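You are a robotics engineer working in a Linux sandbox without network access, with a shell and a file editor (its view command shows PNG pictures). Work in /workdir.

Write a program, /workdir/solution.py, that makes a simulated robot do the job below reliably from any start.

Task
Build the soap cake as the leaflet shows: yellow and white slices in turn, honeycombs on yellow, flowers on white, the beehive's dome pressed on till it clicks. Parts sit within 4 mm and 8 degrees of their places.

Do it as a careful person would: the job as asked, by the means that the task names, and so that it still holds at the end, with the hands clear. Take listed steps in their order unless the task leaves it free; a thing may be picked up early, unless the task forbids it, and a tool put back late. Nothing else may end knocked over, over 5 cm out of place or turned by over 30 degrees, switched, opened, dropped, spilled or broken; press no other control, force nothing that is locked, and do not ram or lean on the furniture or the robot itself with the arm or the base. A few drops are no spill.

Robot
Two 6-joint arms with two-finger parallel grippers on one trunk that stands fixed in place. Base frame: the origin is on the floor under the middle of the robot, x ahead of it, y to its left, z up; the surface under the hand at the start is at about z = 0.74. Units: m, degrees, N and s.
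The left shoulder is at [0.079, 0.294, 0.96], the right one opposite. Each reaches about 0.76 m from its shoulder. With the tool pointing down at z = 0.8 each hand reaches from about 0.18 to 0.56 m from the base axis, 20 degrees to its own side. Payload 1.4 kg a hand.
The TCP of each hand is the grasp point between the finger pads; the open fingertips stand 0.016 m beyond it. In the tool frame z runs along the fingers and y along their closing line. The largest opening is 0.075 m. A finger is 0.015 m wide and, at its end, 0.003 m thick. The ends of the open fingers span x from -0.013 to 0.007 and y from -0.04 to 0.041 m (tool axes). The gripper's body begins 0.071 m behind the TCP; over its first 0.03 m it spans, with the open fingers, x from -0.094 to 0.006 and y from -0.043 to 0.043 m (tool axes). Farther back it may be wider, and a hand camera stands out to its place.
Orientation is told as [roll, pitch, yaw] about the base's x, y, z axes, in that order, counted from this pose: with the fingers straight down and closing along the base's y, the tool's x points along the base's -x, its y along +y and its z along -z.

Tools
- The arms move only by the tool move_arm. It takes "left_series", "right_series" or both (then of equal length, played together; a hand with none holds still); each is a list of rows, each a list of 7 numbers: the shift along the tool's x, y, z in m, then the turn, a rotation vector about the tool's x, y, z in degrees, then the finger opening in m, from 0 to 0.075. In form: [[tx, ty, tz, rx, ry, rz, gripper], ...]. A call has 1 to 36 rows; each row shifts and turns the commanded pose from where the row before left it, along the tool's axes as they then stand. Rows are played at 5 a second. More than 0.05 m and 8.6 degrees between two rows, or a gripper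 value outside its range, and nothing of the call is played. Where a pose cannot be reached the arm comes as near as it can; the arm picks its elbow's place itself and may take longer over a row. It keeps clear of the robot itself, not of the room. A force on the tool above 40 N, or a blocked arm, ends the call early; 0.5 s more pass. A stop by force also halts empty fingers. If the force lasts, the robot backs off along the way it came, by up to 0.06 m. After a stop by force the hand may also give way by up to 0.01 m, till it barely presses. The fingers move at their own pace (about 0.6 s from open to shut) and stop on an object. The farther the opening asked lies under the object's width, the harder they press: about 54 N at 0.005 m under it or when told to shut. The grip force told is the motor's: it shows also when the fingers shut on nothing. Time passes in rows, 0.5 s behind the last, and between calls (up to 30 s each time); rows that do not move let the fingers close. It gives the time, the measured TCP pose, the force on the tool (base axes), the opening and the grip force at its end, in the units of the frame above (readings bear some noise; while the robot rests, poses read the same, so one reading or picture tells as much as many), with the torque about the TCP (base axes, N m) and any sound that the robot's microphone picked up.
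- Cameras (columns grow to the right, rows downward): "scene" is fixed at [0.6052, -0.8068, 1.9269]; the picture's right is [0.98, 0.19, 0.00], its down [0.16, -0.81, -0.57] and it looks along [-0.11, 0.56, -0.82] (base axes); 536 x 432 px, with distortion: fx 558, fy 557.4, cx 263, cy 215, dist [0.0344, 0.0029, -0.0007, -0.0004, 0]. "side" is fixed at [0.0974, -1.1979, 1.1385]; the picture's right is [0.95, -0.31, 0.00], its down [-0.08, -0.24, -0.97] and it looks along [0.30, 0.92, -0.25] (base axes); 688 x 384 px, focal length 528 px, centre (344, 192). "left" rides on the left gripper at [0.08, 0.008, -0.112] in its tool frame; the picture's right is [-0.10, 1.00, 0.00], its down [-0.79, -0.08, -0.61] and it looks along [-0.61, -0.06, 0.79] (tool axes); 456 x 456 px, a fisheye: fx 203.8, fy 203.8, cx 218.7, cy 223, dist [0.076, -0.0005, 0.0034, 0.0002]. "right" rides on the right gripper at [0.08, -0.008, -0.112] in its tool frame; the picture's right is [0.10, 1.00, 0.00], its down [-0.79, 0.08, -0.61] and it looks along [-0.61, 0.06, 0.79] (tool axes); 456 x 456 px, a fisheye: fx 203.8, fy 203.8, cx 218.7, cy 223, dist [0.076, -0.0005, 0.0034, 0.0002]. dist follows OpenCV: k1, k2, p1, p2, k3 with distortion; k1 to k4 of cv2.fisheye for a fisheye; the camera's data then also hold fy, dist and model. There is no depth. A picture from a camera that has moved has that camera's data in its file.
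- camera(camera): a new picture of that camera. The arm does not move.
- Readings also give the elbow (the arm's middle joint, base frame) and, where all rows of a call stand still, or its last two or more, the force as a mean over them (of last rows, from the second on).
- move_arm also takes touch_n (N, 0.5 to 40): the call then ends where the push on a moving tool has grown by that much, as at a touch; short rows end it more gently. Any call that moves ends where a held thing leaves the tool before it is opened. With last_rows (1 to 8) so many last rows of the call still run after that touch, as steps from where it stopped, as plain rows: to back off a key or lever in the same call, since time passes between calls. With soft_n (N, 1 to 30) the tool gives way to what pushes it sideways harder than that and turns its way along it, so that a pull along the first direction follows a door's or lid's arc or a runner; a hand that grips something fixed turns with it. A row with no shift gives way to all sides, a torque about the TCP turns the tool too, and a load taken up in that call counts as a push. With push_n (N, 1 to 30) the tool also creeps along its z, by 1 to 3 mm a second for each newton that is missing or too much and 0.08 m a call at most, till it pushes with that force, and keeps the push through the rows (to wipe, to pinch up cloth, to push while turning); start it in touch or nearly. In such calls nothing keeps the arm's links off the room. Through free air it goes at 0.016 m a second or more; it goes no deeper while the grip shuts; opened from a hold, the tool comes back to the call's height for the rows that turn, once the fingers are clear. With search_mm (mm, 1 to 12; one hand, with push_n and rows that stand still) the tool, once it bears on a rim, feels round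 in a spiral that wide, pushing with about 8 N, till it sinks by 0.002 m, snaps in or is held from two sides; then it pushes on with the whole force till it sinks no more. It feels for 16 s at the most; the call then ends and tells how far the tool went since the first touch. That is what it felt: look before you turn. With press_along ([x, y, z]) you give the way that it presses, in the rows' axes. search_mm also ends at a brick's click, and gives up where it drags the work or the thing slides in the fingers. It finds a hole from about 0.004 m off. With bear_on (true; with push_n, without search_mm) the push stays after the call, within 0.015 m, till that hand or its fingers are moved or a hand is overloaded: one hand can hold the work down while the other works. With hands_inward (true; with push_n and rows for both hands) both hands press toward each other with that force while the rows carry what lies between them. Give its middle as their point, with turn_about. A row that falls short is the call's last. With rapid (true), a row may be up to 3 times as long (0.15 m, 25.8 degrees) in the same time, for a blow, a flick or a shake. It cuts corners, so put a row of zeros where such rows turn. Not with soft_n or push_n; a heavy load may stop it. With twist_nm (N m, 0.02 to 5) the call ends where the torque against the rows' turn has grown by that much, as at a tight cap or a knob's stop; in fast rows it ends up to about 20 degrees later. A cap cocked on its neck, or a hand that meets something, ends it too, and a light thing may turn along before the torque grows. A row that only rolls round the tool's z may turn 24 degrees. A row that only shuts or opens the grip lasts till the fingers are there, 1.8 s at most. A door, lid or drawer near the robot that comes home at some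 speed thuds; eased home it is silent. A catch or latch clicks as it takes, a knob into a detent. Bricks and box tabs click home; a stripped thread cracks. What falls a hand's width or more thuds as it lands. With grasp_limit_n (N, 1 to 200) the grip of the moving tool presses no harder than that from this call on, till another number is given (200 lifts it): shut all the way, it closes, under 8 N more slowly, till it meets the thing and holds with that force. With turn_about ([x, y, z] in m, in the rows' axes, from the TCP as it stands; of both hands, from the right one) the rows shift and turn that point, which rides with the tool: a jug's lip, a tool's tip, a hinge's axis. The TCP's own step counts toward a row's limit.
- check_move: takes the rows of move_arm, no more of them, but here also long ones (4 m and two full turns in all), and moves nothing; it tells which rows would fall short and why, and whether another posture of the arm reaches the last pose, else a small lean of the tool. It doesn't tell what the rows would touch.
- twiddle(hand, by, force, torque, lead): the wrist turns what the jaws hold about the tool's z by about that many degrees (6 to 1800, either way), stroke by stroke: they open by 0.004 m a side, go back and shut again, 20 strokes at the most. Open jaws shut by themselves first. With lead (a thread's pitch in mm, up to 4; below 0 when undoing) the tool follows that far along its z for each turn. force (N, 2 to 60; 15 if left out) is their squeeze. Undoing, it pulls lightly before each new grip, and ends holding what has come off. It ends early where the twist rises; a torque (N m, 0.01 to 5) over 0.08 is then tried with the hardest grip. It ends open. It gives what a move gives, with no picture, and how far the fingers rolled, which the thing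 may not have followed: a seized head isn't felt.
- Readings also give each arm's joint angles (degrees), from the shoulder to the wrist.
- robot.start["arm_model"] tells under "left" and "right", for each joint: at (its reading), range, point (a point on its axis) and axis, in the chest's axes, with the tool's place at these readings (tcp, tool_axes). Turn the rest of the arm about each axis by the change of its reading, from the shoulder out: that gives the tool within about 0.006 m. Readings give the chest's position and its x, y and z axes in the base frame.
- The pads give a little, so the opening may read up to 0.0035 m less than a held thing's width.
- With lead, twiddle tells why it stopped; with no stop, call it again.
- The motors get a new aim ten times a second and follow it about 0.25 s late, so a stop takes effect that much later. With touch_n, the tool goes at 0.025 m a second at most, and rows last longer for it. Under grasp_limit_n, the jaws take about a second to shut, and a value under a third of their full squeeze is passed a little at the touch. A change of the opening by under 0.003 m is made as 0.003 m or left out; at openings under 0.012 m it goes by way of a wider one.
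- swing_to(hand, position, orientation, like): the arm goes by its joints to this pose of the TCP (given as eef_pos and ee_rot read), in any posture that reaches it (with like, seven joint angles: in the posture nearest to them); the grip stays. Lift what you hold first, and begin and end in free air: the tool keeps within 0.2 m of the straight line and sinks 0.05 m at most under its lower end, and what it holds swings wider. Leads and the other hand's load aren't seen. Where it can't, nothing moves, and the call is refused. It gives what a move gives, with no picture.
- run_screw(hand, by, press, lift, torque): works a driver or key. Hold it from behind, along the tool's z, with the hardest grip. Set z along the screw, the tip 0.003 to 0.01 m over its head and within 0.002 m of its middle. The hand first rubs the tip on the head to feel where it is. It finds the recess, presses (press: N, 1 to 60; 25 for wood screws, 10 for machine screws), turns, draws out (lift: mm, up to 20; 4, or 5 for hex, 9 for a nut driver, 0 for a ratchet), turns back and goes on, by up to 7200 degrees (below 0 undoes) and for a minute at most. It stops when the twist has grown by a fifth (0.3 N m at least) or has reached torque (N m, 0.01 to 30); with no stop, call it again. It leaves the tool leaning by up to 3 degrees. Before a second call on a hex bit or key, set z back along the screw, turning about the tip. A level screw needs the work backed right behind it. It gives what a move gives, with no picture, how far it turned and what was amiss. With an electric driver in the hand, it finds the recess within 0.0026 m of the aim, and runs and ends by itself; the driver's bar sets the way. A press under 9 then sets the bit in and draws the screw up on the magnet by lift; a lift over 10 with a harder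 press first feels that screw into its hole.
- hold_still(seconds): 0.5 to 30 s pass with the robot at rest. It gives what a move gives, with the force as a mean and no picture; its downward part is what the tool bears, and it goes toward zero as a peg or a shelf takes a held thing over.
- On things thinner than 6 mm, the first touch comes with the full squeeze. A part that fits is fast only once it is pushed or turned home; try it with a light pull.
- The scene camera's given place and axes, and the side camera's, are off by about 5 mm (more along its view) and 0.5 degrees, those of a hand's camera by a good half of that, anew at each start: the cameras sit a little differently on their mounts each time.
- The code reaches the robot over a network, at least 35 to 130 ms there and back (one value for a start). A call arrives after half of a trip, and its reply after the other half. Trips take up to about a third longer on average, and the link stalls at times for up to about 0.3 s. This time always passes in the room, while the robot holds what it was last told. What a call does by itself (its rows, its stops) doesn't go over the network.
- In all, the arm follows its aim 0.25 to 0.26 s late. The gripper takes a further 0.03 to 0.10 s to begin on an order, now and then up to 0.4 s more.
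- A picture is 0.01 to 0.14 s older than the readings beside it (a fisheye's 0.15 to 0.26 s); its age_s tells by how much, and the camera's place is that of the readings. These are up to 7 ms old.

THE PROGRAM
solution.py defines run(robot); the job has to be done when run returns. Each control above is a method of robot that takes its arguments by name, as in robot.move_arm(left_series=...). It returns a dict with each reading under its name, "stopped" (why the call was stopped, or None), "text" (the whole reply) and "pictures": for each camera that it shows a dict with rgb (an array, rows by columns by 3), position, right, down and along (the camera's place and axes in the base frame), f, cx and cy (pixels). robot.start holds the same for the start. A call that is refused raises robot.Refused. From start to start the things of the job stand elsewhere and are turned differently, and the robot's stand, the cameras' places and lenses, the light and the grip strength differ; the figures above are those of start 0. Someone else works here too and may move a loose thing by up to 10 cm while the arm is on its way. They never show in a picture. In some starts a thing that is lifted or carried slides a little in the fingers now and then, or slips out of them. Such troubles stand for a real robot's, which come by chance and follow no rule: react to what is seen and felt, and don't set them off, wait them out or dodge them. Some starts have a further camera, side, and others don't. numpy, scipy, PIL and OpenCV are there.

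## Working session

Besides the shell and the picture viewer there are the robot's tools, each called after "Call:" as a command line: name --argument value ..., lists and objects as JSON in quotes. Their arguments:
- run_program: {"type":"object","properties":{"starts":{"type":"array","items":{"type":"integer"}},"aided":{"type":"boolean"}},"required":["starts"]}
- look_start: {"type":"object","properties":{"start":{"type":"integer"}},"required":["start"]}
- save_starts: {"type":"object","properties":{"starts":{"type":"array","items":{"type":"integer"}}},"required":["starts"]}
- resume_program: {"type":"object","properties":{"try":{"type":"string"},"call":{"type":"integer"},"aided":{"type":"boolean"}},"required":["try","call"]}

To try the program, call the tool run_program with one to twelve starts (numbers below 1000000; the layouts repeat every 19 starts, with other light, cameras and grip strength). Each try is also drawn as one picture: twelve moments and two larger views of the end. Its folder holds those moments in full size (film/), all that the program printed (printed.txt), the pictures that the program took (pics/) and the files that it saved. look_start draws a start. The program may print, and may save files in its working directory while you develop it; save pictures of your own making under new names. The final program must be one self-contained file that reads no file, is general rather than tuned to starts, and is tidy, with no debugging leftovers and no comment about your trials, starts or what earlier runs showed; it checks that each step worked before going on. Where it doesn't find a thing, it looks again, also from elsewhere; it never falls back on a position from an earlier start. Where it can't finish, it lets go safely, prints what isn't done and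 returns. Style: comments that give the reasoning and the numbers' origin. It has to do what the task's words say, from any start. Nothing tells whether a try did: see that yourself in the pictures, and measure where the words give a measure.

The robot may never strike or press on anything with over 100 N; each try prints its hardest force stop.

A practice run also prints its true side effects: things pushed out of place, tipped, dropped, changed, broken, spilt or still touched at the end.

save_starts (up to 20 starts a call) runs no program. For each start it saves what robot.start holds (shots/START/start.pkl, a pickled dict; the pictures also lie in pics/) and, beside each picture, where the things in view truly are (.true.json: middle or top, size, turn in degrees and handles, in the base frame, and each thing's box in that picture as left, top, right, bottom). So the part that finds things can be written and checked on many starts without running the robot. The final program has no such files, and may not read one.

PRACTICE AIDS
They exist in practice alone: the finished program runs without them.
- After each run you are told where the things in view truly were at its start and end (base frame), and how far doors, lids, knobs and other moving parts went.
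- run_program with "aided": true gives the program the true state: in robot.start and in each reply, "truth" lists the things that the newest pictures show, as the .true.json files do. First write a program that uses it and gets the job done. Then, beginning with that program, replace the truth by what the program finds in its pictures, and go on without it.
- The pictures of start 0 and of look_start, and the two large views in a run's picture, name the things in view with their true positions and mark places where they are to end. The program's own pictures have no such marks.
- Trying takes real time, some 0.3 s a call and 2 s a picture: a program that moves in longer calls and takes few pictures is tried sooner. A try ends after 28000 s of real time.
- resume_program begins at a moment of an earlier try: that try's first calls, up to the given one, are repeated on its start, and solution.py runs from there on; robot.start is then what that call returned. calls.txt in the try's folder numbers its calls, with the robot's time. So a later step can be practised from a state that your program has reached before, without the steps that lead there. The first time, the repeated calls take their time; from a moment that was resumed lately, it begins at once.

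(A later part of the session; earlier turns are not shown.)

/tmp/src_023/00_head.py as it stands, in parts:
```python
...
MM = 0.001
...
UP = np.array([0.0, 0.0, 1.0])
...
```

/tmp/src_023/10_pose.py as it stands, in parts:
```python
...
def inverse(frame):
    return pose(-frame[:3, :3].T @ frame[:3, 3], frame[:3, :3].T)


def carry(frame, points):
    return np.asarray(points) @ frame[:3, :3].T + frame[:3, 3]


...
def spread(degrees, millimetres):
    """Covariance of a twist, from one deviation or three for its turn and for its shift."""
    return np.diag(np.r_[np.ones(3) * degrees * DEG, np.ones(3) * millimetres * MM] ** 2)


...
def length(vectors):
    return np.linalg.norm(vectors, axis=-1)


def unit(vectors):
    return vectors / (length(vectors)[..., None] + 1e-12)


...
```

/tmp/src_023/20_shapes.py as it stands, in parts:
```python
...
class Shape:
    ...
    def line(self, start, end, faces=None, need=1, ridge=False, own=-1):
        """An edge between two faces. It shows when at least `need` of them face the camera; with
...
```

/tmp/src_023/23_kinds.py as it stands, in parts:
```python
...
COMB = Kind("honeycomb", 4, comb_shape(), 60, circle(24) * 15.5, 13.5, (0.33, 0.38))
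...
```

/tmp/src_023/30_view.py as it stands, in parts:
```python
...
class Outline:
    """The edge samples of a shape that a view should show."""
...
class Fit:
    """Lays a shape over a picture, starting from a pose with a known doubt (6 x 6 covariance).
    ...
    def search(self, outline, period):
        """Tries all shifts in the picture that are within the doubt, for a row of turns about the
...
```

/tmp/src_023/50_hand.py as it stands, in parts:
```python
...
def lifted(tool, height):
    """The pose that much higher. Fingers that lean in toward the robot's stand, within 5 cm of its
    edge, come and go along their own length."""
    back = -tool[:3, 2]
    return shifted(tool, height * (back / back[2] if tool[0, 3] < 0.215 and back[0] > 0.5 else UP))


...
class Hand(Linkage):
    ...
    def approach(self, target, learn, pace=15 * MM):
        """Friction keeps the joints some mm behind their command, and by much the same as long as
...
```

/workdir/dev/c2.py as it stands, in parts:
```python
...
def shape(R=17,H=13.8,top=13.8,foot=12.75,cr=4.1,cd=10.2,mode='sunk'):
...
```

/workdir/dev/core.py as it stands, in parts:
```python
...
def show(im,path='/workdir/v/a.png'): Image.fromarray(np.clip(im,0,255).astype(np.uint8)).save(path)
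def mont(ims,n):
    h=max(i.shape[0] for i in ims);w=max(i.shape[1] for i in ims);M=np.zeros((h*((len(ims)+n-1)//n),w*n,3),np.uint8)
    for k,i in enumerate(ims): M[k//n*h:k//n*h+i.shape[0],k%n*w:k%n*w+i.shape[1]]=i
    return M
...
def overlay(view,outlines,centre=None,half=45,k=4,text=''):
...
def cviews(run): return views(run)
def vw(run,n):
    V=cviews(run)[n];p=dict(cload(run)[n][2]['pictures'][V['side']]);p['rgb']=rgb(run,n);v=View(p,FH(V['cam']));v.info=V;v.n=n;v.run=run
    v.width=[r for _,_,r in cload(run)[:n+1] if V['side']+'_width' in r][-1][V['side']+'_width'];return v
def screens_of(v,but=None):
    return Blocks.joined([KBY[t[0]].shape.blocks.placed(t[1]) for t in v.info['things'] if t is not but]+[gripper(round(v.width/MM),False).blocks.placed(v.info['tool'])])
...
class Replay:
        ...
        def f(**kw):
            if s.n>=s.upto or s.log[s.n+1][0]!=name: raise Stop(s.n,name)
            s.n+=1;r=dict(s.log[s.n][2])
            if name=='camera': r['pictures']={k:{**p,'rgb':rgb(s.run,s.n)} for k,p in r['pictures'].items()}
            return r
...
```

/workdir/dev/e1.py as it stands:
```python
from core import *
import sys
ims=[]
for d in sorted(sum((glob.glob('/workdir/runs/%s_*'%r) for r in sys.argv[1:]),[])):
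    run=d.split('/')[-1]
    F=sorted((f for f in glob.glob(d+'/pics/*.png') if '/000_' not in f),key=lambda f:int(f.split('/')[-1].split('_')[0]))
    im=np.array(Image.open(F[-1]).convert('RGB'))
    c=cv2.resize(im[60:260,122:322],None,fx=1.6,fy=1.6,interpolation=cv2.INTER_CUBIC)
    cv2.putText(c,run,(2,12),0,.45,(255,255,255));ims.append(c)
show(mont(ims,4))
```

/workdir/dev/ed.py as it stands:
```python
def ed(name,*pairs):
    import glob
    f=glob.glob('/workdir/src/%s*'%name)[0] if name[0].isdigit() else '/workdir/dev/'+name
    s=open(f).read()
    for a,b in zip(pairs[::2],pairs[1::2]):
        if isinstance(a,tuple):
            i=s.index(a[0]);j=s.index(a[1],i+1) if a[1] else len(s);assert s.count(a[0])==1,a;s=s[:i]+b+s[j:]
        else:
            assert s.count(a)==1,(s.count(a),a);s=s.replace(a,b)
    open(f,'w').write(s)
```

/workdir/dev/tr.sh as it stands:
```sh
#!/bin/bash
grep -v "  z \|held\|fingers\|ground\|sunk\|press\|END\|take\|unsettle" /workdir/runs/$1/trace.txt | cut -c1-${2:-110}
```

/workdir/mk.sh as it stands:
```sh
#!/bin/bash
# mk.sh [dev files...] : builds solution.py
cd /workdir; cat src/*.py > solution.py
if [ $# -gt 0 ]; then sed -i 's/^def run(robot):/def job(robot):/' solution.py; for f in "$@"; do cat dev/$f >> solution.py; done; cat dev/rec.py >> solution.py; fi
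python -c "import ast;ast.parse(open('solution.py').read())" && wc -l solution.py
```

Call:
run_program --starts '[96,206,222,240,235,227,232,241]'

```text
start 96: the program ran to its end; ended at 1703 s after 856 calls; force stops 0; side effects: none; picture: runs/026_start96/film.png
truly, at the start (base frame, m): cake plate middle [0.49, 0.255, 0.752], turned -90.0 degrees; soap honeycomb middle [0.215, 0.196, 0.747], turned 21.0 degrees; goat milk soap slice middle [0.311, 0.18, 0.767], turned -173.0 degrees; soap flower middle [0.613, -0.209, 0.747], turned -75.0 degrees; turmeric soap slice middle [0.351, 0.643, 0.77], turned -95.0 degrees; turmeric soap slice middle [0.498, 0.656, 0.773], turned 40.0 degrees; soap honeycomb middle [0.405, 0.087, 0.753], turned 94.0 degrees; goat milk soap slice middle [0.476, 0.437, 0.773], turned -56.0 degrees; goat milk soap slice middle [0.638, 0.654, 0.771], turned -109.0 degrees; turmeric soap slice middle [0.5, 0.523, 0.773], turned 179.0 degrees; soap honeycomb middle [0.645, 0.296, 0.747], turned 29.0 degrees; goat milk soap slice middle [0.311, 0.372, 0.767], turned 20.0 degrees; soap flower middle [0.42, 0.027, 0.753], turned -167.0 degrees; soap flower middle [0.485, -0.037, 0.753], turned -95.0 degrees; turmeric soap slice middle [0.709, 0.567, 0.767], turned -87.0 degrees; soap honeycomb middle [0.234, 0.073, 0.747], turned 153.0 degrees
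truly, at the end (base frame, m): cake plate middle [0.49, 0.255, 0.752], turned -90.0 degrees; soap honeycomb middle [0.429, 0.255, 0.803], turned -60.0 degrees; goat milk soap slice middle [0.53, 0.215, 0.781], turned -45.0 degrees; soap flower middle [0.445, 0.297, 0.803], turned 180.0 degrees; turmeric soap slice middle [0.432, 0.255, 0.781], turned -179.0 degrees; turmeric soap slice middle [0.489, 0.197, 0.781], turned -90.0 degrees; soap honeycomb middle [0.49, 0.194, 0.803], turned 30.0 degrees; goat milk soap slice middle [0.449, 0.214, 0.781], turned -135.0 degrees; goat milk soap slice middle [0.448, 0.295, 0.781], turned 135.0 degrees; turmeric soap slice middle [0.548, 0.255, 0.781], turned 0.0 degrees; soap honeycomb middle [0.552, 0.255, 0.803], turned 60.0 degrees; goat milk soap slice middle [0.53, 0.295, 0.781], turned 45.0 degrees; soap flower middle [0.532, 0.213, 0.803], turned 90.0 degrees; soap flower middle [0.533, 0.297, 0.803], turned 0.0 degrees; turmeric soap slice middle [0.49, 0.312, 0.781], turned 90.0 degrees; soap honeycomb middle [0.49, 0.316, 0.803], turned -29.0 degrees
the yellow slice is not seen where it was
the left arm stopped: stopped in row 7 (left hand): the held thing left the tool; the commanded pose is now the measured one
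the cake is complete
real 2262 cpu 450 calls 857 seated 20

start 206: the program ran to its end; ended at 1652 s after 870 calls; force stops 0; side effects: none; picture: runs/026_start206/film.png
truly, at the start (base frame, m): cake plate middle [0.491, -0.045, 0.752], turned -92.0 degrees; soap honeycomb middle [0.672, -0.294, 0.747], turned -82.0 degrees; goat milk soap slice middle [0.5, 0.128, 0.773], turned 14.0 degrees; soap flower middle [0.346, -0.107, 0.747], turned -21.0 degrees; turmeric soap slice middle [0.332, 0.228, 0.767], turned 1.0 degrees; turmeric soap slice middle [0.28, 0.141, 0.767], turned -33.0 degrees; soap honeycomb middle [0.367, -0.489, 0.747], turned -176.0 degrees; goat milk soap slice middle [0.405, 0.306, 0.773], turned -3.0 degrees; goat milk soap slice middle [0.519, 0.515, 0.767], turned -90.0 degrees; turmeric soap slice middle [0.514, 0.21, 0.773], turned 180.0 degrees; soap honeycomb middle [0.523, -0.448, 0.751], turned -21.0 degrees; goat milk soap slice middle [0.543, 0.331, 0.773], turned 46.0 degrees; soap flower middle [0.561, -0.237, 0.753], turned -134.0 degrees; soap flower middle [0.485, -0.337, 0.753], turned -95.0 degrees; turmeric soap slice middle [0.593, 0.21, 0.773], turned -5.0 degrees; soap honeycomb middle [0.577, -0.382, 0.753], turned -176.0 degrees
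truly, at the end (base frame, m): cake plate middle [0.491, -0.045, 0.752], turned -92.0 degrees; soap honeycomb middle [0.495, 0.017, 0.803], turned -91.0 degrees; goat milk soap slice middle [0.534, -0.006, 0.781], turned 43.0 degrees; soap flower middle [0.45, 0.0, 0.803], turned -3.0 degrees; turmeric soap slice middle [0.494, 0.013, 0.781], turned 88.0 degrees; turmeric soap slice middle [0.489, -0.102, 0.781], turned -92.0 degrees; soap honeycomb middle [0.431, -0.043, 0.803], turned -123.0 degrees; goat milk soap slice middle [0.53, -0.087, 0.781], turned -48.0 degrees; goat milk soap slice middle [0.448, -0.085, 0.781], turned -137.0 degrees; turmeric soap slice middle [0.433, -0.043, 0.781], turned 178.0 degrees; soap honeycomb middle [0.488, -0.106, 0.803], turned 148.0 degrees; goat milk soap slice middle [0.452, -0.002, 0.781], turned 133.0 degrees; soap flower middle [0.537, -0.004, 0.803], turned -48.0 degrees; soap flower middle [0.533, -0.09, 0.803], turned -92.0 degrees; turmeric soap slice middle [0.55, -0.047, 0.781], turned -2.0 degrees; soap honeycomb middle [0.553, -0.048, 0.803], turned 179.0 degrees
the cake is complete
real 2140 cpu 376 calls 871 seated 20

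start 222: the program ran to its end; ended at 1751 s after 894 calls; force stops 0; side effects: none; picture: runs/026_start222/film.png
truly, at the start (base frame, m): cake plate middle [0.49, -0.045, 0.752], turned -90.0 degrees; soap honeycomb middle [0.663, -0.136, 0.747], turned 122.0 degrees; goat milk soap slice middle [0.325, 0.189, 0.767], turned 93.0 degrees; soap flower middle [0.491, -0.188, 0.753], turned -46.0 degrees; turmeric soap slice middle [0.709, 0.308, 0.767], turned -126.0 degrees; turmeric soap slice middle [0.421, 0.21, 0.773], turned 5.0 degrees; soap honeycomb middle [0.673, -0.283, 0.747], turned -114.0 degrees; goat milk soap slice middle [0.513, 0.12, 0.773], turned 175.0 degrees; goat milk soap slice middle [0.475, 0.428, 0.767], turned 127.0 degrees; turmeric soap slice middle [0.514, 0.21, 0.773], turned -180.0 degrees; soap honeycomb middle [0.699, -0.441, 0.747], turned 79.0 degrees; goat milk soap slice middle [0.574, 0.332, 0.773], turned 116.0 degrees; soap flower middle [0.43, -0.198, 0.753], turned -149.0 degrees; soap flower middle [0.485, -0.337, 0.753], turned -95.0 degrees; turmeric soap slice middle [0.652, 0.203, 0.771], turned 7.0 degrees; soap honeycomb middle [0.421, -0.455, 0.75], turned 85.0 degrees
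truly, at the end (base frame, m): cake plate middle [0.49, -0.045, 0.752], turned -90.0 degrees; soap honeycomb middle [0.552, -0.045, 0.803], turned 61.0 degrees; goat milk soap slice middle [0.45, -0.005, 0.781], turned 135.0 degrees; soap flower middle [0.532, -0.088, 0.803], turned -135.0 degrees; turmeric soap slice middle [0.548, -0.045, 0.781], turned 0.0 degrees; turmeric soap slice middle [0.49, 0.012, 0.781], turned 90.0 degrees; soap honeycomb middle [0.49, -0.106, 0.803], turned -91.0 degrees; goat milk soap slice middle [0.45, -0.087, 0.781], turned -135.0 degrees; goat milk soap slice middle [0.531, -0.005, 0.781], turned 45.0 degrees; turmeric soap slice middle [0.433, -0.045, 0.781], turned 180.0 degrees; soap honeycomb middle [0.491, 0.015, 0.803], turned -91.0 degrees; goat milk soap slice middle [0.53, -0.085, 0.781], turned -45.0 degrees; soap flower middle [0.447, -0.003, 0.803], turned -179.0 degrees; soap flower middle [0.534, -0.002, 0.803], turned -134.0 degrees; turmeric soap slice middle [0.49, -0.102, 0.781], turned -90.0 degrees; soap honeycomb middle [0.43, -0.046, 0.803], turned -180.0 degrees
no hold takes the honeycomb to its place
the cake is complete
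real 2345 cpu 481 calls 895 seated 20

start 240: the program ran to its end; ended at 1657 s after 917 calls; force stops 0; side effects: none; picture: runs/026_start240/film.png
truly, at the start (base frame, m): cake plate middle [0.49, 0.055, 0.752], turned -90.0 degrees; soap honeycomb middle [0.241, -0.34, 0.747], turned 16.0 degrees; goat milk soap slice middle [0.444, 0.525, 0.767], turned 51.0 degrees; soap flower middle [0.553, -0.168, 0.753], turned -60.0 degrees; turmeric soap slice middle [0.318, 0.293, 0.767], turned -29.0 degrees; turmeric soap slice middle [0.682, 0.514, 0.767], turned 31.0 degrees; soap honeycomb middle [0.514, -0.403, 0.747], turned -67.0 degrees; goat milk soap slice middle [0.514, 0.219, 0.773], turned 175.0 degrees; goat milk soap slice middle [0.608, 0.342, 0.773], turned 95.0 degrees; turmeric soap slice middle [0.514, 0.31, 0.773], turned 180.0 degrees; soap honeycomb middle [0.518, -0.29, 0.753], turned 151.0 degrees; goat milk soap slice middle [0.464, 0.403, 0.773], turned 172.0 degrees; soap flower middle [0.394, -0.18, 0.753], turned -12.0 degrees; soap flower middle [0.489, -0.232, 0.753], turned -95.0 degrees; turmeric soap slice middle [0.407, 0.215, 0.773], turned -15.0 degrees; soap honeycomb middle [0.223, -0.241, 0.747], turned 35.0 degrees
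truly, at the end (base frame, m): cake plate middle [0.49, 0.055, 0.752], turned -90.0 degrees; soap honeycomb middle [0.49, -0.007, 0.803], turned 29.0 degrees; goat milk soap slice middle [0.53, 0.096, 0.781], turned 44.0 degrees; soap flower middle [0.447, 0.012, 0.803], turned -45.0 degrees; turmeric soap slice middle [0.49, -0.004, 0.781], turned -90.0 degrees; turmeric soap slice middle [0.548, 0.054, 0.781], turned 0.0 degrees; soap honeycomb middle [0.49, 0.115, 0.803], turned -30.0 degrees; goat milk soap slice middle [0.449, 0.014, 0.781], turned -136.0 degrees; goat milk soap slice middle [0.531, 0.013, 0.781], turned -45.0 degrees; turmeric soap slice middle [0.49, 0.112, 0.781], turned 90.0 degrees; soap honeycomb middle [0.43, 0.056, 0.803], turned 61.0 degrees; goat milk soap slice middle [0.449, 0.096, 0.781], turned 135.0 degrees; soap flower middle [0.447, 0.099, 0.803], turned -89.0 degrees; soap flower middle [0.534, 0.01, 0.803], turned -91.0 degrees; turmeric soap slice middle [0.433, 0.055, 0.781], turned 180.0 degrees; soap honeycomb middle [0.552, 0.054, 0.803], turned -121.0 degrees
the yellow slice is not seen where it was
no hold takes the flower to its place
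the cake is complete
real 2111 cpu 366 calls 918 seated 20

start 235: the program ran to its end; ended at 1547 s after 842 calls; force stops 0; side effects: none; picture: runs/026_start235/film.png
truly, at the start (base frame, m): cake plate middle [0.49, -0.045, 0.752], turned -90.0 degrees; soap honeycomb middle [0.281, -0.064, 0.747], turned -106.0 degrees; goat milk soap slice middle [0.522, 0.4, 0.767], turned 171.0 degrees; soap flower middle [0.263, -0.26, 0.747], turned -70.0 degrees; turmeric soap slice middle [0.402, 0.416, 0.767], turned -71.0 degrees; turmeric soap slice middle [0.312, 0.143, 0.767], turned 166.0 degrees; soap honeycomb middle [0.412, -0.256, 0.753], turned 177.0 degrees; goat milk soap slice middle [0.608, 0.127, 0.773], turned -56.0 degrees; goat milk soap slice middle [0.7, 0.372, 0.767], turned 26.0 degrees; turmeric soap slice middle [0.514, 0.21, 0.773], turned 180.0 degrees; soap honeycomb middle [0.545, -0.194, 0.753], turned 97.0 degrees; goat milk soap slice middle [0.514, 0.3, 0.773], turned -175.0 degrees; soap flower middle [0.685, -0.358, 0.747], turned 174.0 degrees; soap flower middle [0.485, -0.337, 0.753], turned -95.0 degrees; turmeric soap slice middle [0.424, 0.223, 0.773], turned -46.0 degrees; soap honeycomb middle [0.345, -0.103, 0.747], turned 133.0 degrees
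truly, at the end (base frame, m): cake plate middle [0.49, -0.045, 0.752], turned -90.0 degrees; soap honeycomb middle [0.491, -0.105, 0.803], turned -90.0 degrees; goat milk soap slice middle [0.45, -0.005, 0.781], turned 135.0 degrees; soap flower middle [0.535, -0.088, 0.803], turned -180.0 degrees; turmeric soap slice middle [0.548, -0.045, 0.781], turned 0.0 degrees; turmeric soap slice middle [0.433, -0.045, 0.781], turned -180.0 degrees; soap honeycomb middle [0.491, 0.015, 0.803], turned 31.0 degrees; goat milk soap slice middle [0.532, -0.086, 0.781], turned -45.0 degrees; goat milk soap slice middle [0.532, -0.004, 0.781], turned 45.0 degrees; turmeric soap slice middle [0.49, 0.012, 0.781], turned 90.0 degrees; soap honeycomb middle [0.552, -0.045, 0.803], turned 0.0 degrees; goat milk soap slice middle [0.45, -0.086, 0.781], turned -135.0 degrees; soap flower middle [0.535, -0.002, 0.803], turned -180.0 degrees; soap flower middle [0.448, -0.089, 0.803], turned -90.0 degrees; turmeric soap slice middle [0.49, -0.102, 0.781], turned -90.0 degrees; soap honeycomb middle [0.43, -0.045, 0.803], turned 180.0 degrees
the cake is complete
real 2040 cpu 358 calls 843 seated 20

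start 227: the program ran to its end; ended at 1871 s after 1016 calls; force stops 0; side effects: none; picture: runs/026_start227/film.png
truly, at the start (base frame, m): cake plate middle [0.489, 0.05, 0.752], turned -88.0 degrees; soap honeycomb middle [0.672, -0.163, 0.747], turned -100.0 degrees; goat milk soap slice middle [0.427, 0.373, 0.773], turned -76.0 degrees; soap flower middle [0.757, -0.305, 0.747], turned -49.0 degrees; turmeric soap slice middle [0.655, 0.284, 0.771], turned -161.0 degrees; turmeric soap slice middle [0.292, 0.189, 0.767], turned 40.0 degrees; soap honeycomb middle [0.447, -0.092, 0.753], turned -12.0 degrees; goat milk soap slice middle [0.432, 0.276, 0.773], turned -106.0 degrees; goat milk soap slice middle [0.724, 0.409, 0.767], turned -63.0 degrees; turmeric soap slice middle [0.514, 0.31, 0.773], turned 180.0 degrees; soap honeycomb middle [0.582, 0.197, 0.753], turned 56.0 degrees; goat milk soap slice middle [0.453, 0.538, 0.767], turned 138.0 degrees; soap flower middle [0.434, -0.333, 0.753], turned -7.0 degrees; soap flower middle [0.485, -0.237, 0.753], turned -95.0 degrees; turmeric soap slice middle [0.301, 0.293, 0.767], turned -15.0 degrees; soap honeycomb middle [0.535, -0.36, 0.747], turned -172.0 degrees
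truly, at the end (base frame, m): cake plate middle [0.489, 0.05, 0.752], turned -88.0 degrees; soap honeycomb middle [0.551, 0.05, 0.803], turned 1.0 degrees; goat milk soap slice middle [0.448, 0.089, 0.781], turned 137.0 degrees; soap flower middle [0.531, 0.094, 0.803], turned -179.0 degrees; turmeric soap slice middle [0.547, 0.05, 0.781], turned 1.0 degrees; turmeric soap slice middle [0.487, 0.108, 0.781], turned 92.0 degrees; soap honeycomb middle [0.491, -0.012, 0.803], turned -29.0 degrees; goat milk soap slice middle [0.448, 0.008, 0.781], turned -134.0 degrees; goat milk soap slice middle [0.531, 0.01, 0.781], turned -43.0 degrees; turmeric soap slice middle [0.43, 0.048, 0.781], turned -179.0 degrees; soap honeycomb middle [0.487, 0.111, 0.803], turned -28.0 degrees; goat milk soap slice middle [0.528, 0.091, 0.781], turned 47.0 degrees; soap flower middle [0.534, 0.008, 0.803], turned 1.0 degrees; soap flower middle [0.446, 0.091, 0.803], turned 137.0 degrees; turmeric soap slice middle [0.491, -0.008, 0.781], turned -89.0 degrees; soap honeycomb middle [0.427, 0.047, 0.803], turned -119.0 degrees
no hold takes the flower to its place
the cake is complete
real 2587 cpu 450 calls 1017 seated 20

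start 232: the program ran to its end; ended at 1651 s after 865 calls; force stops 0; side effects: none; picture: runs/026_start232/film.png
truly, at the start (base frame, m): cake plate middle [0.508, -0.05, 0.752], turned -90.0 degrees; soap honeycomb middle [0.39, -0.239, 0.753], turned -40.0 degrees; goat milk soap slice middle [0.407, 0.13, 0.773], turned -178.0 degrees; soap flower middle [0.71, -0.336, 0.747], turned -77.0 degrees; turmeric soap slice middle [0.678, 0.395, 0.767], turned -106.0 degrees; turmeric soap slice middle [0.288, 0.135, 0.767], turned 53.0 degrees; soap honeycomb middle [0.662, -0.146, 0.747], turned -11.0 degrees; goat milk soap slice middle [0.361, 0.337, 0.771], turned 15.0 degrees; goat milk soap slice middle [0.482, 0.288, 0.773], turned 3.0 degrees; turmeric soap slice middle [0.514, 0.21, 0.773], turned 180.0 degrees; soap honeycomb middle [0.628, -0.235, 0.747], turned 27.0 degrees; goat milk soap slice middle [0.759, 0.232, 0.767], turned 59.0 degrees; soap flower middle [0.322, -0.287, 0.747], turned 151.0 degrees; soap flower middle [0.485, -0.337, 0.753], turned -95.0 degrees; turmeric soap slice middle [0.392, 0.244, 0.773], turned -161.0 degrees; soap honeycomb middle [0.54, -0.349, 0.753], turned -10.0 degrees
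truly, at the end (base frame, m): cake plate middle [0.508, -0.05, 0.752], turned -90.0 degrees; soap honeycomb middle [0.446, -0.049, 0.803], turned 59.0 degrees; goat milk soap slice middle [0.467, -0.091, 0.781], turned -135.0 degrees; soap flower middle [0.552, -0.007, 0.803], turned -90.0 degrees; turmeric soap slice middle [0.566, -0.049, 0.781], turned 0.0 degrees; turmeric soap slice middle [0.45, -0.049, 0.781], turned 180.0 degrees; soap honeycomb middle [0.57, -0.049, 0.803], turned -60.0 degrees; goat milk soap slice middle [0.549, -0.009, 0.781], turned 45.0 degrees; goat milk soap slice middle [0.468, -0.009, 0.781], turned 135.0 degrees; turmeric soap slice middle [0.507, -0.107, 0.781], turned -90.0 degrees; soap honeycomb middle [0.509, 0.011, 0.803], turned 89.0 degrees; goat milk soap slice middle [0.548, -0.09, 0.781], turned -45.0 degrees; soap flower middle [0.464, -0.093, 0.803], turned 91.0 degrees; soap flower middle [0.55, -0.092, 0.803], turned -134.0 degrees; turmeric soap slice middle [0.508, 0.008, 0.781], turned 90.0 degrees; soap honeycomb middle [0.507, -0.11, 0.803], turned 90.0 degrees
no hold takes the honeycomb to its place
the cake is complete
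real 2316 cpu 454 calls 866 seated 20

start 241: the program ran to its end; ended at 1689 s after 857 calls; force stops 0; side effects: none; picture: runs/026_start241/film.png
truly, at the start (base frame, m): cake plate middle [0.49, -0.045, 0.752], turned -90.0 degrees; soap honeycomb middle [0.663, -0.136, 0.747], turned 122.0 degrees; goat milk soap slice middle [0.325, 0.189, 0.767], turned 93.0 degrees; soap flower middle [0.491, -0.188, 0.753], turned -46.0 degrees; turmeric soap slice middle [0.709, 0.308, 0.767], turned -126.0 degrees; turmeric soap slice middle [0.421, 0.21, 0.773], turned 5.0 degrees; soap honeycomb middle [0.673, -0.283, 0.747], turned -114.0 degrees; goat milk soap slice middle [0.514, 0.119, 0.773], turned 175.0 degrees; goat milk soap slice middle [0.475, 0.428, 0.767], turned 127.0 degrees; turmeric soap slice middle [0.514, 0.21, 0.773], turned 180.0 degrees; soap honeycomb middle [0.699, -0.441, 0.747], turned 79.0 degrees; goat milk soap slice middle [0.574, 0.332, 0.773], turned 116.0 degrees; soap flower middle [0.43, -0.198, 0.753], turned -149.0 degrees; soap flower middle [0.485, -0.337, 0.753], turned -95.0 degrees; turmeric soap slice middle [0.652, 0.202, 0.771], turned 7.0 degrees; soap honeycomb middle [0.421, -0.455, 0.75], turned 85.0 degrees
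truly, at the end (base frame, m): cake plate middle [0.49, -0.045, 0.752], turned -90.0 degrees; soap honeycomb middle [0.429, -0.046, 0.803], turned 180.0 degrees; goat milk soap slice middle [0.449, -0.004, 0.781], turned 135.0 degrees; soap flower middle [0.447, -0.001, 0.803], turned -1.0 degrees; turmeric soap slice middle [0.548, -0.046, 0.781], turned 0.0 degrees; turmeric soap slice middle [0.49, 0.011, 0.781], turned 90.0 degrees; soap honeycomb middle [0.552, -0.045, 0.803], turned -120.0 degrees; goat milk soap slice middle [0.45, -0.086, 0.781], turned -135.0 degrees; goat milk soap slice middle [0.53, -0.086, 0.781], turned -45.0 degrees; turmeric soap slice middle [0.432, -0.045, 0.781], turned 180.0 degrees; soap honeycomb middle [0.49, 0.014, 0.803], turned -90.0 degrees; goat milk soap slice middle [0.532, -0.004, 0.781], turned 45.0 degrees; soap flower middle [0.447, -0.089, 0.803], turned 135.0 degrees; soap flower middle [0.532, -0.089, 0.803], turned 180.0 degrees; turmeric soap slice middle [0.49, -0.102, 0.781], turned -90.0 degrees; soap honeycomb middle [0.489, -0.106, 0.803], turned -90.0 degrees
the right arm stopped: stopped in row 6 (right hand): the held thing left the tool; the commanded pose is now the measured one
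the honeycomb is not seen where it was
the honeycomb is not seen where it was
the honeycomb is not seen where it was
the honeycomb is not seen where it was
the cake is complete
real 2281 cpu 427 calls 858 seated 20
```

```bash
cd /workdir; python dev/e1.py 026; dev/tr.sh 026_start241 | grep -B3 -A3 SETBACK | cut -c1-100; for r in 022_start98 022_start100 022_start110 026_start222 026_start240 026_start227 026_start232; do echo == $r; dev/tr.sh $r | grep -v distrust | grep -B1 -A3 "no hold" | cut -c1-100; done
```

```text
611 FETCH honeycomb [702 -433 741] lean 0 right w 30 floor 3 head -30 tilt 52 slack 27
616   distrust honeycomb [702 -432 740] 1 -> 3
616   distrust honeycomb [702 -432 740] 2 -> 1
616 SETBACK the honeycomb is not seen where it was 
617 FETCH honeycomb [664 -129 740] lean 1 right w 30 floor 3 head 47 tilt 48 slack 18
628    regain from 0.46 False
628  DELIVER spot [280 0 740] head 37 tilt 48 slack 35
--
664 FETCH honeycomb [702 -432 740] lean 0 right w 30 floor 3 head 31 tilt 52 slack 25
669   distrust honeycomb [702 -432 740] 1 -> 1
669   distrust honeycomb [702 -432 740] 2 -> -1
669 SETBACK the honeycomb is not seen where it was 
674 FOUND 4 4444 4444 4 4 4 4 4441 4444
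674 FETCH honeycomb [702 -434 742] lean 0 right w 30 floor 3 head -29 tilt 52 slack 27
679   distrust honeycomb [703 -434 740] 1 -> 1
679   distrust honeycomb [703 -434 740] 2 -> -1
679 SETBACK the honeycomb is not seen where it was 
684 FOUND 4 4444 4444 4 4 4 4 4441 4444
684 FETCH honeycomb [702 -434 741] lean 0 right w 30 floor 3 head 31 tilt 52 slack 25
689   distrust honeycomb [702 -434 740] 1 -> 1
689   distrust honeycomb [702 -434 740] 2 -> -1
689 SETBACK the honeycomb is not seen where it was 
694 FOUND 4 4444 4444 4 4 4 4 4441 4444
694 FETCH honeycomb [702 -433 741] lean 1 right w 30 floor 3 head -29 tilt 47 slack 17
705    regain from 0.47 False
== 022_start98
== 022_start100
== 022_start110
== 026_start222
== 026_start240
== 026_start227
== 026_start232
```

View /workdir/v/a.png

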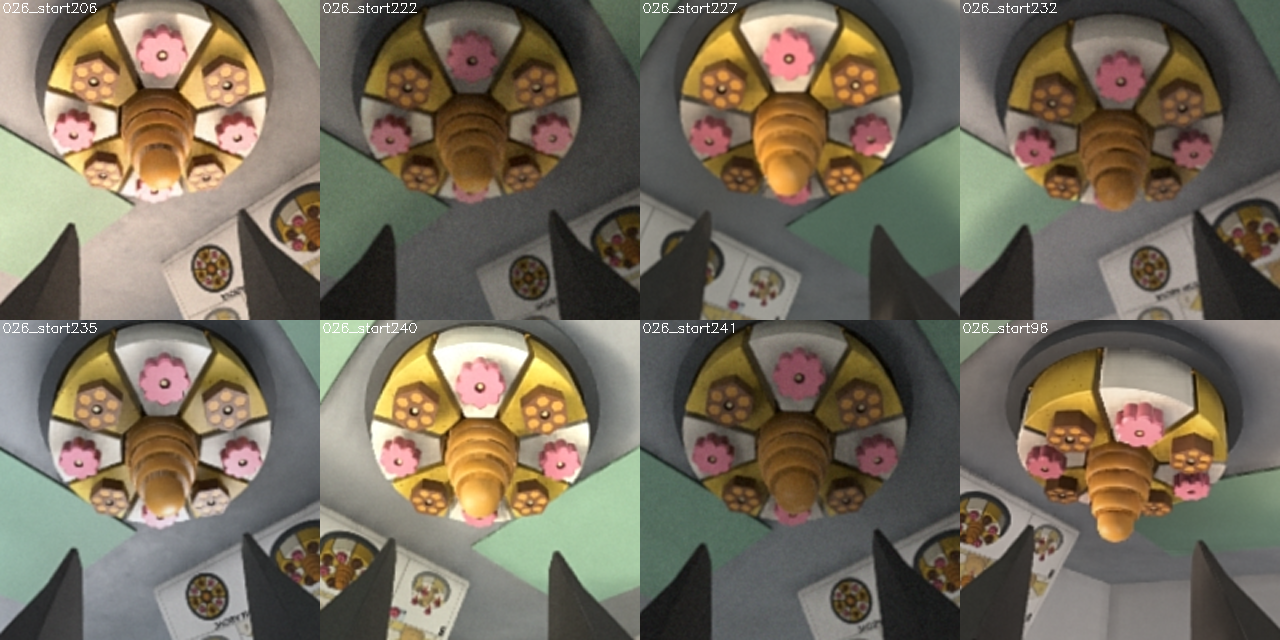

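```bash
cd /workdir && for r in 022_start98 022_start100 022_start110 026_start222 026_start240 026_start227 026_start232; do echo == $r; grep "FETCH\|DELIVER\|SETBACK\|held" runs/$r/trace.txt | grep -B2 -A1 "no hold" | cut -c1-100; done; cd dev; cat > w9.py <<'E'
from core import *
run='026_start241';V=cviews(run);ims=[]
for n in (613,616,669,679,689,696,699):
    if n not in V: n=min(k for k in V if k>n)
    F=[f for f in V[n]['fits'] if f[6][0]=='comb' and f[5] and length(f[0].mean(0)-[222,200])<70]
    print(n,[(round(f[1],2),round(f[2],2),round(f[3])) for f in F],'grain %.4f'%vw(run,n).grain)
    v=vw(run,n);v.rgb=np.clip(v.rgb*2.0,0,255).astype(np.uint8)
    if n in(613,616,699): ims+=[overlay(v,[],F[0][0].mean(0),40,4,str(n)),overlay(v,[F[0][0]],F[0][0].mean(0),40,4,str(n))]
show(mont(ims[::2]+ims[1::2],3))
E
python w9.py
```

```text
== 022_start98
704 FETCH honeycomb [341 -19 740] lean 0 left w 30 floor 3 head 49 tilt 8 slack 48
715    held True moved [-0.2 0.2 -0.0 -0.2 0.1 -2.9]
715 SETBACK no hold takes the honeycomb to its place 
716  DELIVER spot [280 40 740] head -70 tilt 0 slack 54
== 022_start100
781 FETCH flower [631 -306 741] lean 0 right w 30 floor 3 head -10 tilt 24 slack 26
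794    held True moved [0.2 0.4 -0.1 -2.1 0.0 -2.8]
794 SETBACK no hold takes the flower to its place 
795  DELIVER spot [280 0 740] head 14 tilt 16 slack 59
== 022_start110
770 FETCH flower [646 -188 741] lean 1 right w 30 floor 3 head 9 tilt 33 slack 30
781    held True moved [0.3 0.1 -1.7 -2.5 -0.5 -1.6]
781 SETBACK no hold takes the flower to its place 
782  DELIVER spot [280 0 740] head 28 tilt 24 slack 53
== 026_start222
575 FETCH honeycomb [674 -277 740] lean 0 right w 30 floor 3 head 4 tilt 32 slack 16
586    held True moved [-0.1 0.5 0.5 -0.2 0.1 -3.7]
586 SETBACK no hold takes the honeycomb to its place 
587  DELIVER spot [280 0 740] head 7 tilt 24 slack 51
== 026_start240
733 FETCH flower [547 -171 747] lean 2 right w 30 floor 3 head 83 tilt 15 slack 33
746    held True moved [0.4 0.6 0.6 -2.6 0.1 -2.2]
746 SETBACK no hold takes the flower to its place 
747  DELIVER spot [280 0 740] head 60 tilt 9 slack 58
== 026_start227
956 FETCH flower [748 -311 740] lean 1 right w 30 floor 3 head 20 tilt 53 slack 14
968    held True moved [0.6 1.3 0.7 -2.1 -0.4 -2.4]
968 SETBACK no hold takes the flower to its place 
969  DELIVER spot [280 0 740] head 30 tilt 45 slack 31
== 026_start232
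610 FETCH honeycomb [659 -149 740] lean 0 right w 30 floor 3 head 34 tilt 40 slack 23
621    held True moved [-0.1 0.5 0.0 -0.4 -0.0 -3.7]
621 SETBACK no hold takes the honeycomb to its place 
622  DELIVER spot [280 0 740] head 6 tilt 33 slack 42
613 [(np.float64(0.78), np.float64(1.0), 2)] grain 0.0130
616 [(np.float64(0.55), np.float64(1.0), 6), (np.float64(0.59), np.float64(1.0), 1), (np.float64(0.55), np.float64(1.0), 6), (np.float64(0.59), np.float64(1.0), 1)] grain 0.0131
669 [(np.float64(0.48), np.float64(1.0), 0), (np.float64(0.52), np.float64(1.0), 0), (np.float64(0.48), np.float64(1.0), 0), (np.float64(0.52), np.float64(1.0), 0)] grain 0.0130
679 [(np.float64(0.55), np.float64(1.0), 3), (np.float64(0.56), np.float64(1.0), 0), (np.float64(0.55), np.float64(1.0), 3), (np.float64(0.56), np.float64(1.0), 0)] grain 0.0132
689 [(np.float64(0.53), np.float64(1.0), 3), (np.float64(0.55), np.float64(1.0), 0), (np.float64(0.53), np.float64(1.0), 3), (np.float64(0.55), np.float64(1.0), 0)] grain 0.0129
696 [(np.float64(0.81), np.float64(1.0), 1)] grain 0.0129
699 [(np.float64(0.68), np.float64(1.0), 1), (np.float64(0.68), np.float64(1.0), 0)] grain 0.0129
```

View /workdir/v/a.png

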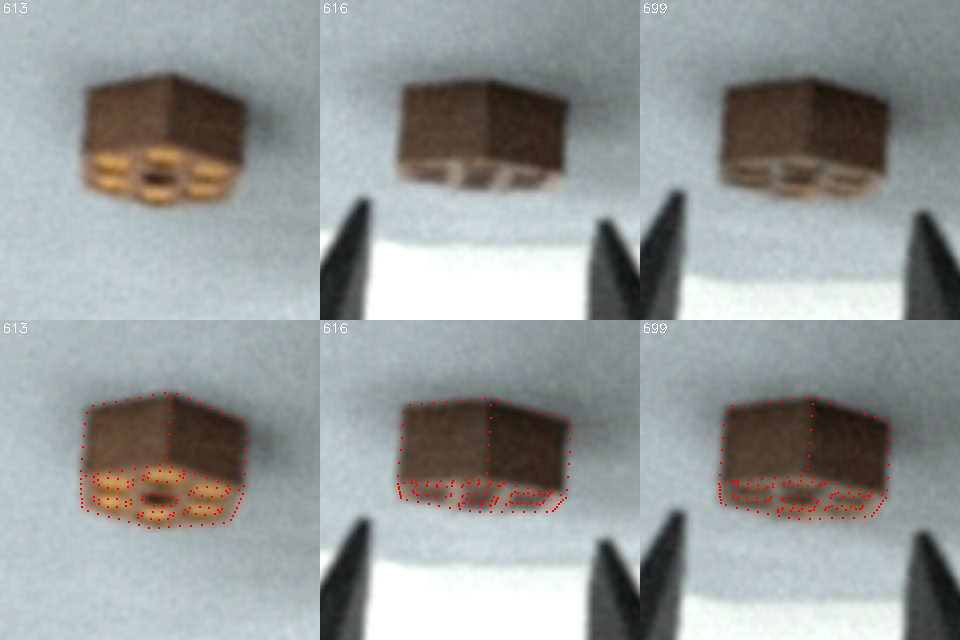

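```bash
cd /workdir && cat src/22_parts.py && cd dev && cat > d9.py <<'E'
from core import *
import re,collections
for runs in (['018','019'],['020','022','026']):
    A=collections.defaultdict(list)
    for d in sorted(sum((glob.glob('/workdir/runs/%s_*'%r) for r in runs),[])):
        cur=None
        for l in open(d+'/trace.txt'):
            if 'FETCH' in l: cur=l.split()[2];miss=None
            if 'SETBACK' in l: cur=None
            m=re.search(r'z \S+ miss \[(.*?)\]',l)
            if m and cur: miss=float(m.group(1).split()[2])
            m=re.search(r'held True moved \[(.*)\]',l)
            if m and cur: A[cur].append([*map(float,m.group(1).split()[3:]),miss]);cur=None
    for k,v in A.items():
        v=np.array(v);print(runs[0],k,len(v),'x %.1f+-%.1f z %.1f+-%.1f  p3 %.1f p97 %.1f; last miss z %.1f+-%.1f corr %.2f'%(v[:,0].mean(),v[:,0].std(),v[:,2].mean(),v[:,2].std(),*np.percentile(v[:,2],[3,97]),v[:,3].mean(),v[:,3].std(),np.corrcoef(v[:,2],v[:,3])[0,1]))
E
python d9.py
```

```text
# ---------------------------------------------------------------------------------------------
# The things of the job. Their sizes (mm) are measured by fitting them to close pictures. Each has
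# its origin at its foot, under its peg or hole.
# ---------------------------------------------------------------------------------------------

BORE = circle(12) * 3.45    # the hole by which rings, honeycombs and flowers go on a peg
# A slice seen from above: from its narrow end to its arc, 85 mm from the middle of the cake.
WEDGE = np.vstack([[-30.9, -10.05],
                   polar(85, np.linspace(-1, 1, 9) * np.arcsin(30.4 / 85)) - [61.1, 0],
                   [-30.9, 10.05]])


def slab(height):
    return [(0, 0), (1, 0), (1, height), (0, height)]


def pillow(radius, low, high, inward, upward):
    """Profile of a disc whose two edges are rounded by so much."""
    arc = polar(1.0, np.linspace(0, np.pi / 2, 4)) * [inward, upward] - [inward, upward]
    return [(0, low), *(arc[::-1] * [1, -1] + [radius, low]), *(arc + [radius, high]), (0, high)]


def plate_shape():
    """A dish with a low rim, a peg for the hive, and eight gold ribs between the slices' places."""
    profile = [(0, 0), (100.4, 0), (100.9, 19), (88.8, 19), (88.8, 14), (0, 14)]
    shape = Shape().block(circle(12) * 102, 0, 14).loft(circle(96), profile, own=0)
    shape.peg(5.08, 14, 24.3, 3.17, 6)
    for way in circle(8, np.pi / 8):
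        shape.line([*way * 39, 15.8], [*way * 86, 15.8], ridge=True, own=0)
    for one, other in zip(circle(12), np.roll(circle(12), 1, 0)):
        shape.block([one * 92, one * 103, other * 92, other * 103], 14, 19)
    return shape.done(0.88)


def slice_shape():
    shape = Shape().block(WEDGE, 0, 40.4).loft(WEDGE, slab(40.4), own=0)
    return shape.peg(3.1, 40.4, 54, 1.65, 3).done()


def hive_shape():
    """Four tiers, and the long peg that takes the rings and the dome."""
    shape = Shape()
    for low in (0, 15, 30, 45):
        shape.lathe(pillow(26.6, low, low + 15, 2.0, 4.7))
    return shape.peg(3.1, 60, 96.8, 1.9, 3).done(0.78)


def ring_shape(radius, inward, upward):
    return Shape().lathe(pillow(radius, 0, 14, inward, upward)).mark(BORE, 14).done()


def dome_shape():
    cap = polar(1.0, np.linspace(0, np.pi / 2, 8)) * [13.5, 11.9] + [0, 8.2]
    return Shape().lathe([(0, 0), (11.1, 0), (13.05, 2.5), *cap]).done()


def comb_shape():
    """A hexagon with six shallow cells in its top."""
    shape = Shape().block(circle(6) * 17, 0, 13.8).loft(circle(6) * 17, slab(13.8), own=0)
    for way in circle(6):
        cell = way * 10.2 + circle(6) * 4.1
        for start, end, outward in zip(cell, np.roll(cell, -1, 0), circle(6, np.pi / 6)):
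            for side, height in ((1, 13.8), (-1, 12.75)):
                shape.line([*start, height], [*end, height], [UP, [*outward * side, 0]], 2, own=0)
    return shape.mark(BORE, 13.8).done(0.92)


def flower_shape():
    """Eight round petals of 4.9 mm radius, with their middles 11.4 mm out."""
    angles = np.arange(48) * np.pi / 24
    along, aside = polar(11.4, wrapped(angles, np.pi / 4)).T
    outline = polar(along + np.sqrt(4.9 ** 2 - aside ** 2), angles)
    shape = Shape().block(circle(8) * 17, 0, 13)
    shape.loft(outline, [(0, 0), (1, 0), (1, 11.4), (0.91, 13), (0, 13)], own=0)
    return shape.mark(BORE, 13).done(0.8)


def leaflet_shape():
    """A board that leans back, with its origin in the middle of its lower edge."""
    corners = np.array([(0, -210, 3), (0, 210, 3), (139, 210, 264), (139, -210, 264)], float)
    shape = Shape()
    shape.corners.append(np.vstack([corners, corners * [1, 1, 0]]) * MM)
    for start, end in zip(corners, np.roll(corners, 1, 0)):
        shape.line(start, end, own=0)
    return shape.done()


018 yellow 81 x -0.2+-0.8 z -0.5+-0.8  p3 -2.0 p97 1.0; last miss z 0.1+-0.6 corr -0.54
018 white 83 x -0.2+-1.2 z -0.6+-0.9  p3 -2.4 p97 0.8; last miss z 0.1+-0.8 corr -0.74
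018 hive 27 x -0.3+-2.0 z 0.2+-1.5  p3 -1.9 p97 2.9; last miss z -0.1+-1.7 corr -0.70
018 big 19 x -0.6+-1.3 z -0.9+-0.9  p3 -2.4 p97 0.6; last miss z 0.7+-0.9 corr -0.61
018 small 20 x 0.0+-1.0 z -0.9+-0.9  p3 -2.4 p97 0.6; last miss z 0.4+-0.9 corr -0.75
018 dome 21 x -0.8+-2.5 z 0.2+-1.9  p3 -2.3 p97 4.3; last miss z 0.4+-1.5 corr -0.07
018 honeycomb 75 x -0.1+-1.1 z -0.6+-0.8  p3 -2.5 p97 0.9; last miss z 0.0+-0.9 corr -0.66
018 flower 74 x -0.2+-0.8 z -0.5+-0.7  p3 -2.2 p97 0.7; last miss z 0.2+-0.8 corr -0.73
020 yellow 122 x 0.0+-1.2 z -1.3+-1.0  p3 -3.5 p97 0.4; last miss z 0.2+-0.8 corr -0.23
020 white 116 x -0.2+-1.3 z -1.4+-1.0  p3 -3.5 p97 0.2; last miss z 0.2+-0.8 corr -0.23
020 hive 41 x 0.0+-3.1 z -0.9+-1.2  p3 -2.6 p97 1.3; last miss z 0.3+-1.7 corr -0.39
020 big 25 x -0.5+-1.1 z -1.3+-1.2  p3 -3.0 p97 0.6; last miss z 0.2+-1.0 corr -0.45
020 small 32 x 0.1+-1.6 z -1.2+-1.1  p3 -3.7 p97 0.6; last miss z 0.3+-1.1 corr -0.33
020 dome 31 x -0.2+-1.9 z -0.9+-1.0  p3 -2.8 p97 1.0; last miss z -0.1+-0.8 corr -0.14
020 honeycomb 126 x 0.3+-1.3 z -1.3+-1.0  p3 -3.1 p97 0.3; last miss z 0.1+-1.0 corr -0.41
020 flower 133 x -0.3+-1.1 z -1.2+-0.8  p3 -2.8 p97 0.5; last miss z 0.2+-0.7 corr -0.46
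```

```bash
cd /workdir/dev && cat > e9.py <<'E'
from ed import ed
ed('20','self.line([*start, height], [*end, height], [UP, UP], own=0)','self.line([*start, height], [*end, height], [UP, UP], 2, own=0)')
ed('30','''        if shape.blocks is not None:
            hidden''','''        keep &= (shape.need < 2) | (shape.left[:, 2] < 0.99) | (toward[:, 2] > self.FLAT)
        if shape.blocks is not None:
            hidden''',
'''    BLUR = 0.25     # pixels, the error of such a sample
''','''    BLUR = 0.25     # pixels, the error of such a sample
    FLAT = 0.3      # sine of the sight's slope under which the cells in a top face blur together
''')
ed('80','''(4 * MM, 0)):''','''(5 * MM, MM)):''','''            if heights[-1]:
''','''            if heights[-1] > MM:
''','''        if length(miss) > 2.5 * MM:
            hand.approach(thing.frame @ hold.tool, 0)
''','''        if length(miss) > 2.5 * MM:     # the last mm it sinks by itself while the fingers close
            hand.approach(lifted(thing.frame @ hold.tool, MM), 0)
''')
E
python e9.py; cat > c9.py <<'E'
from core import *
from multiprocessing import Pool
def job(run):
    V=cviews(run);R=[]
    for n in V:
        for t in V[n]['things']:
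            if t[0]!='honeycomb' or t[2]<1: continue
            e=carry(inverse(t[1]),V[n]['cam'][:3,3])-UP*.0138;s=unit(e)[2]
            if length(e)<.2 and s<.5:
                v=vw(run,n);t=[u for u in v.info['things'] if u is t][0];r=[s,t[3]]
                for F in(0,.2,.3,.4,.5):
                    Outline.FLAT=F;f=Fit(v,COMB.shape,t[1],spread(1,1),screens_of(v,t),COMB.period);r.append(f.score)
                if f.share>.5: R.append(r)
    return R
R=np.array(sum(Pool(4).map(job,[d.split('/')[-1] for d in glob.glob('/workdir/runs/02[26]_*') if d[-11:]!='022_start96']),[]))
for held in(0,1):
  for lo,hi in((-1,.05),(.05,.12),(.12,.2),(.2,.3),(.3,.4),(.4,.5)):
    k=(R[:,0]>lo)&(R[:,0]<=hi)&(R[:,1]==held)
    if k.any(): print(held,lo,hi,k.sum(),'mean',R[k,2:].mean(0),'min',R[k,2:].min(0))
E
python c9.py
```

```text
0 -1 0.05 6 mean [0.75 0.76 0.76 0.76 0.76] min [0.46 0.46 0.46 0.46 0.46]
0 0.05 0.12 4 mean [0.76 0.85 0.85 0.85 0.85] min [0.7 0.8 0.8 0.8 0.8]
0 0.12 0.2 25 mean [0.7  0.84 0.86 0.86 0.86] min [0.48 0.63 0.63 0.63 0.63]
0 0.2 0.3 40 mean [0.81 0.81 0.91 0.91 0.91] min [0.6  0.6  0.79 0.8  0.8 ]
0 0.3 0.4 71 mean [0.8  0.8  0.8  0.87 0.89] min [0.66 0.66 0.67 0.73 0.73]
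0 0.4 0.5 82 mean [0.82 0.82 0.82 0.82 0.87] min [0.71 0.71 0.71 0.71 0.73]
1 -1 0.05 4 mean [0.58 0.54 0.54 0.54 0.54] min [0.52 0.36 0.36 0.36 0.36]
1 0.05 0.12 15 mean [0.69 0.82 0.82 0.82 0.82] min [0.53 0.6  0.6  0.6  0.6 ]
1 0.12 0.2 10 mean [0.55 0.77 0.77 0.77 0.77] min [0.41 0.64 0.64 0.64 0.64]
1 0.2 0.3 16 mean [0.72 0.72 0.81 0.83 0.83] min [0.59 0.59 0.66 0.66 0.66]
1 0.3 0.4 19 mean [0.71 0.71 0.71 0.74 0.78] min [0.58 0.58 0.58 0.54 0.52]
1 0.4 0.5 15 mean [0.72 0.72 0.72 0.73 0.77] min [0.52 0.52 0.52 0.54 0.51]
```

```bash
cd /workdir && sed -i 's/    FLAT = 0.3      # sine/    FLAT = 0.35     # sine/' src/30_view.py && ./mk.sh && awk 'length>100' solution.py; python -m pyflakes solution.py 2>&1 | head; grep -n -i "trial\|debug\|start [0-9]\|open(\|pickle\|truth\|earlier\|TODO" solution.py; python - <<'E'
import ast,re
s=open('/workdir/solution.py').read();t=ast.parse(s)
names={n.name for n in ast.walk(t) if isinstance(n,(ast.FunctionDef,ast.ClassDef))}|{n.attr for n in ast.walk(t) if isinstance(n,ast.Attribute) and isinstance(n.ctx,ast.Store)}|{n.id for n in ast.walk(t) if isinstance(n,ast.Name) and isinstance(n.ctx,ast.Store)}
print('used once:',[n for n in names if len(re.findall(r'\b%s\b'%n,s))<2])
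E
sed -n '/def fetch/,/def check_load/p' solution.py; cp -r src /tmp/src_027; md5sum solution.py
```

```text
2104 solution.py
python3.13: No module named pyflakes
used once: []
    def fetch(self, thing, hand, hold):
        """Takes a part, unless it proves to lie otherwise than was planned for."""
        depth = thing.kind.shape.height - hold.floor
        hand.opening = spare(hold.width, True)
        planned = thing.frame
        self.travel(hand, lifted(planned @ hold.tool, depth + 30 * MM))
        for heights in ((depth + 15 * MM, depth + 4 * MM), (5 * MM, MM)):
            view = self.look(hand)
            if thing.seen is not view:
                self.scene.distrust(thing, 2)
                raise Setback(f"the {thing.kind.name} is not seen where it was")
            if heights[-1] > MM:
                self.scene.ground(view, thing)
            moved = twist_between(planned, thing.frame)
            if length(moved[3:]) > 6 * MM or length(moved[:3]) > 12 * DEG:
                return
            for height in heights:
                miss = hand.approach(lifted(thing.frame @ hold.tool, height), 0.7)
        if length(miss) > 2.5 * MM:     # the last mm it sinks by itself while the fingers close
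            hand.approach(lifted(thing.frame @ hold.tool, MM), 0)
        hand.hold = copy.copy(hold)
        for force in (10, 200):     # gently first: a round part that is met off centre shoots away
            hand.set_fingers(0.0, grasp_limit_n=force)
        if not max(hold.width - 6.5 * MM, MM) < hand.width < hold.width + 3 * MM:
            thing.loosen(Thing.SHOVE)       # the pads give by up to 3.5 mm, so it isn't held so
            raise Setback(f"the fingers shut to {hand.width / MM:.1f} mm on the {thing.kind.name}")
        # The fingers push it to their middle and square to their faces.
        thing.pass_to(hand, spread([2, 1.5, 3], [0.6, 2, 0.6]))
        hand.load, thing.seated = thing, False
        hand.rise(30 * MM)
        self.check_load(hand)

    def check_load(self, hand):
d3a6a132c226c141b30fb32e5fd105b5  solution.py
```

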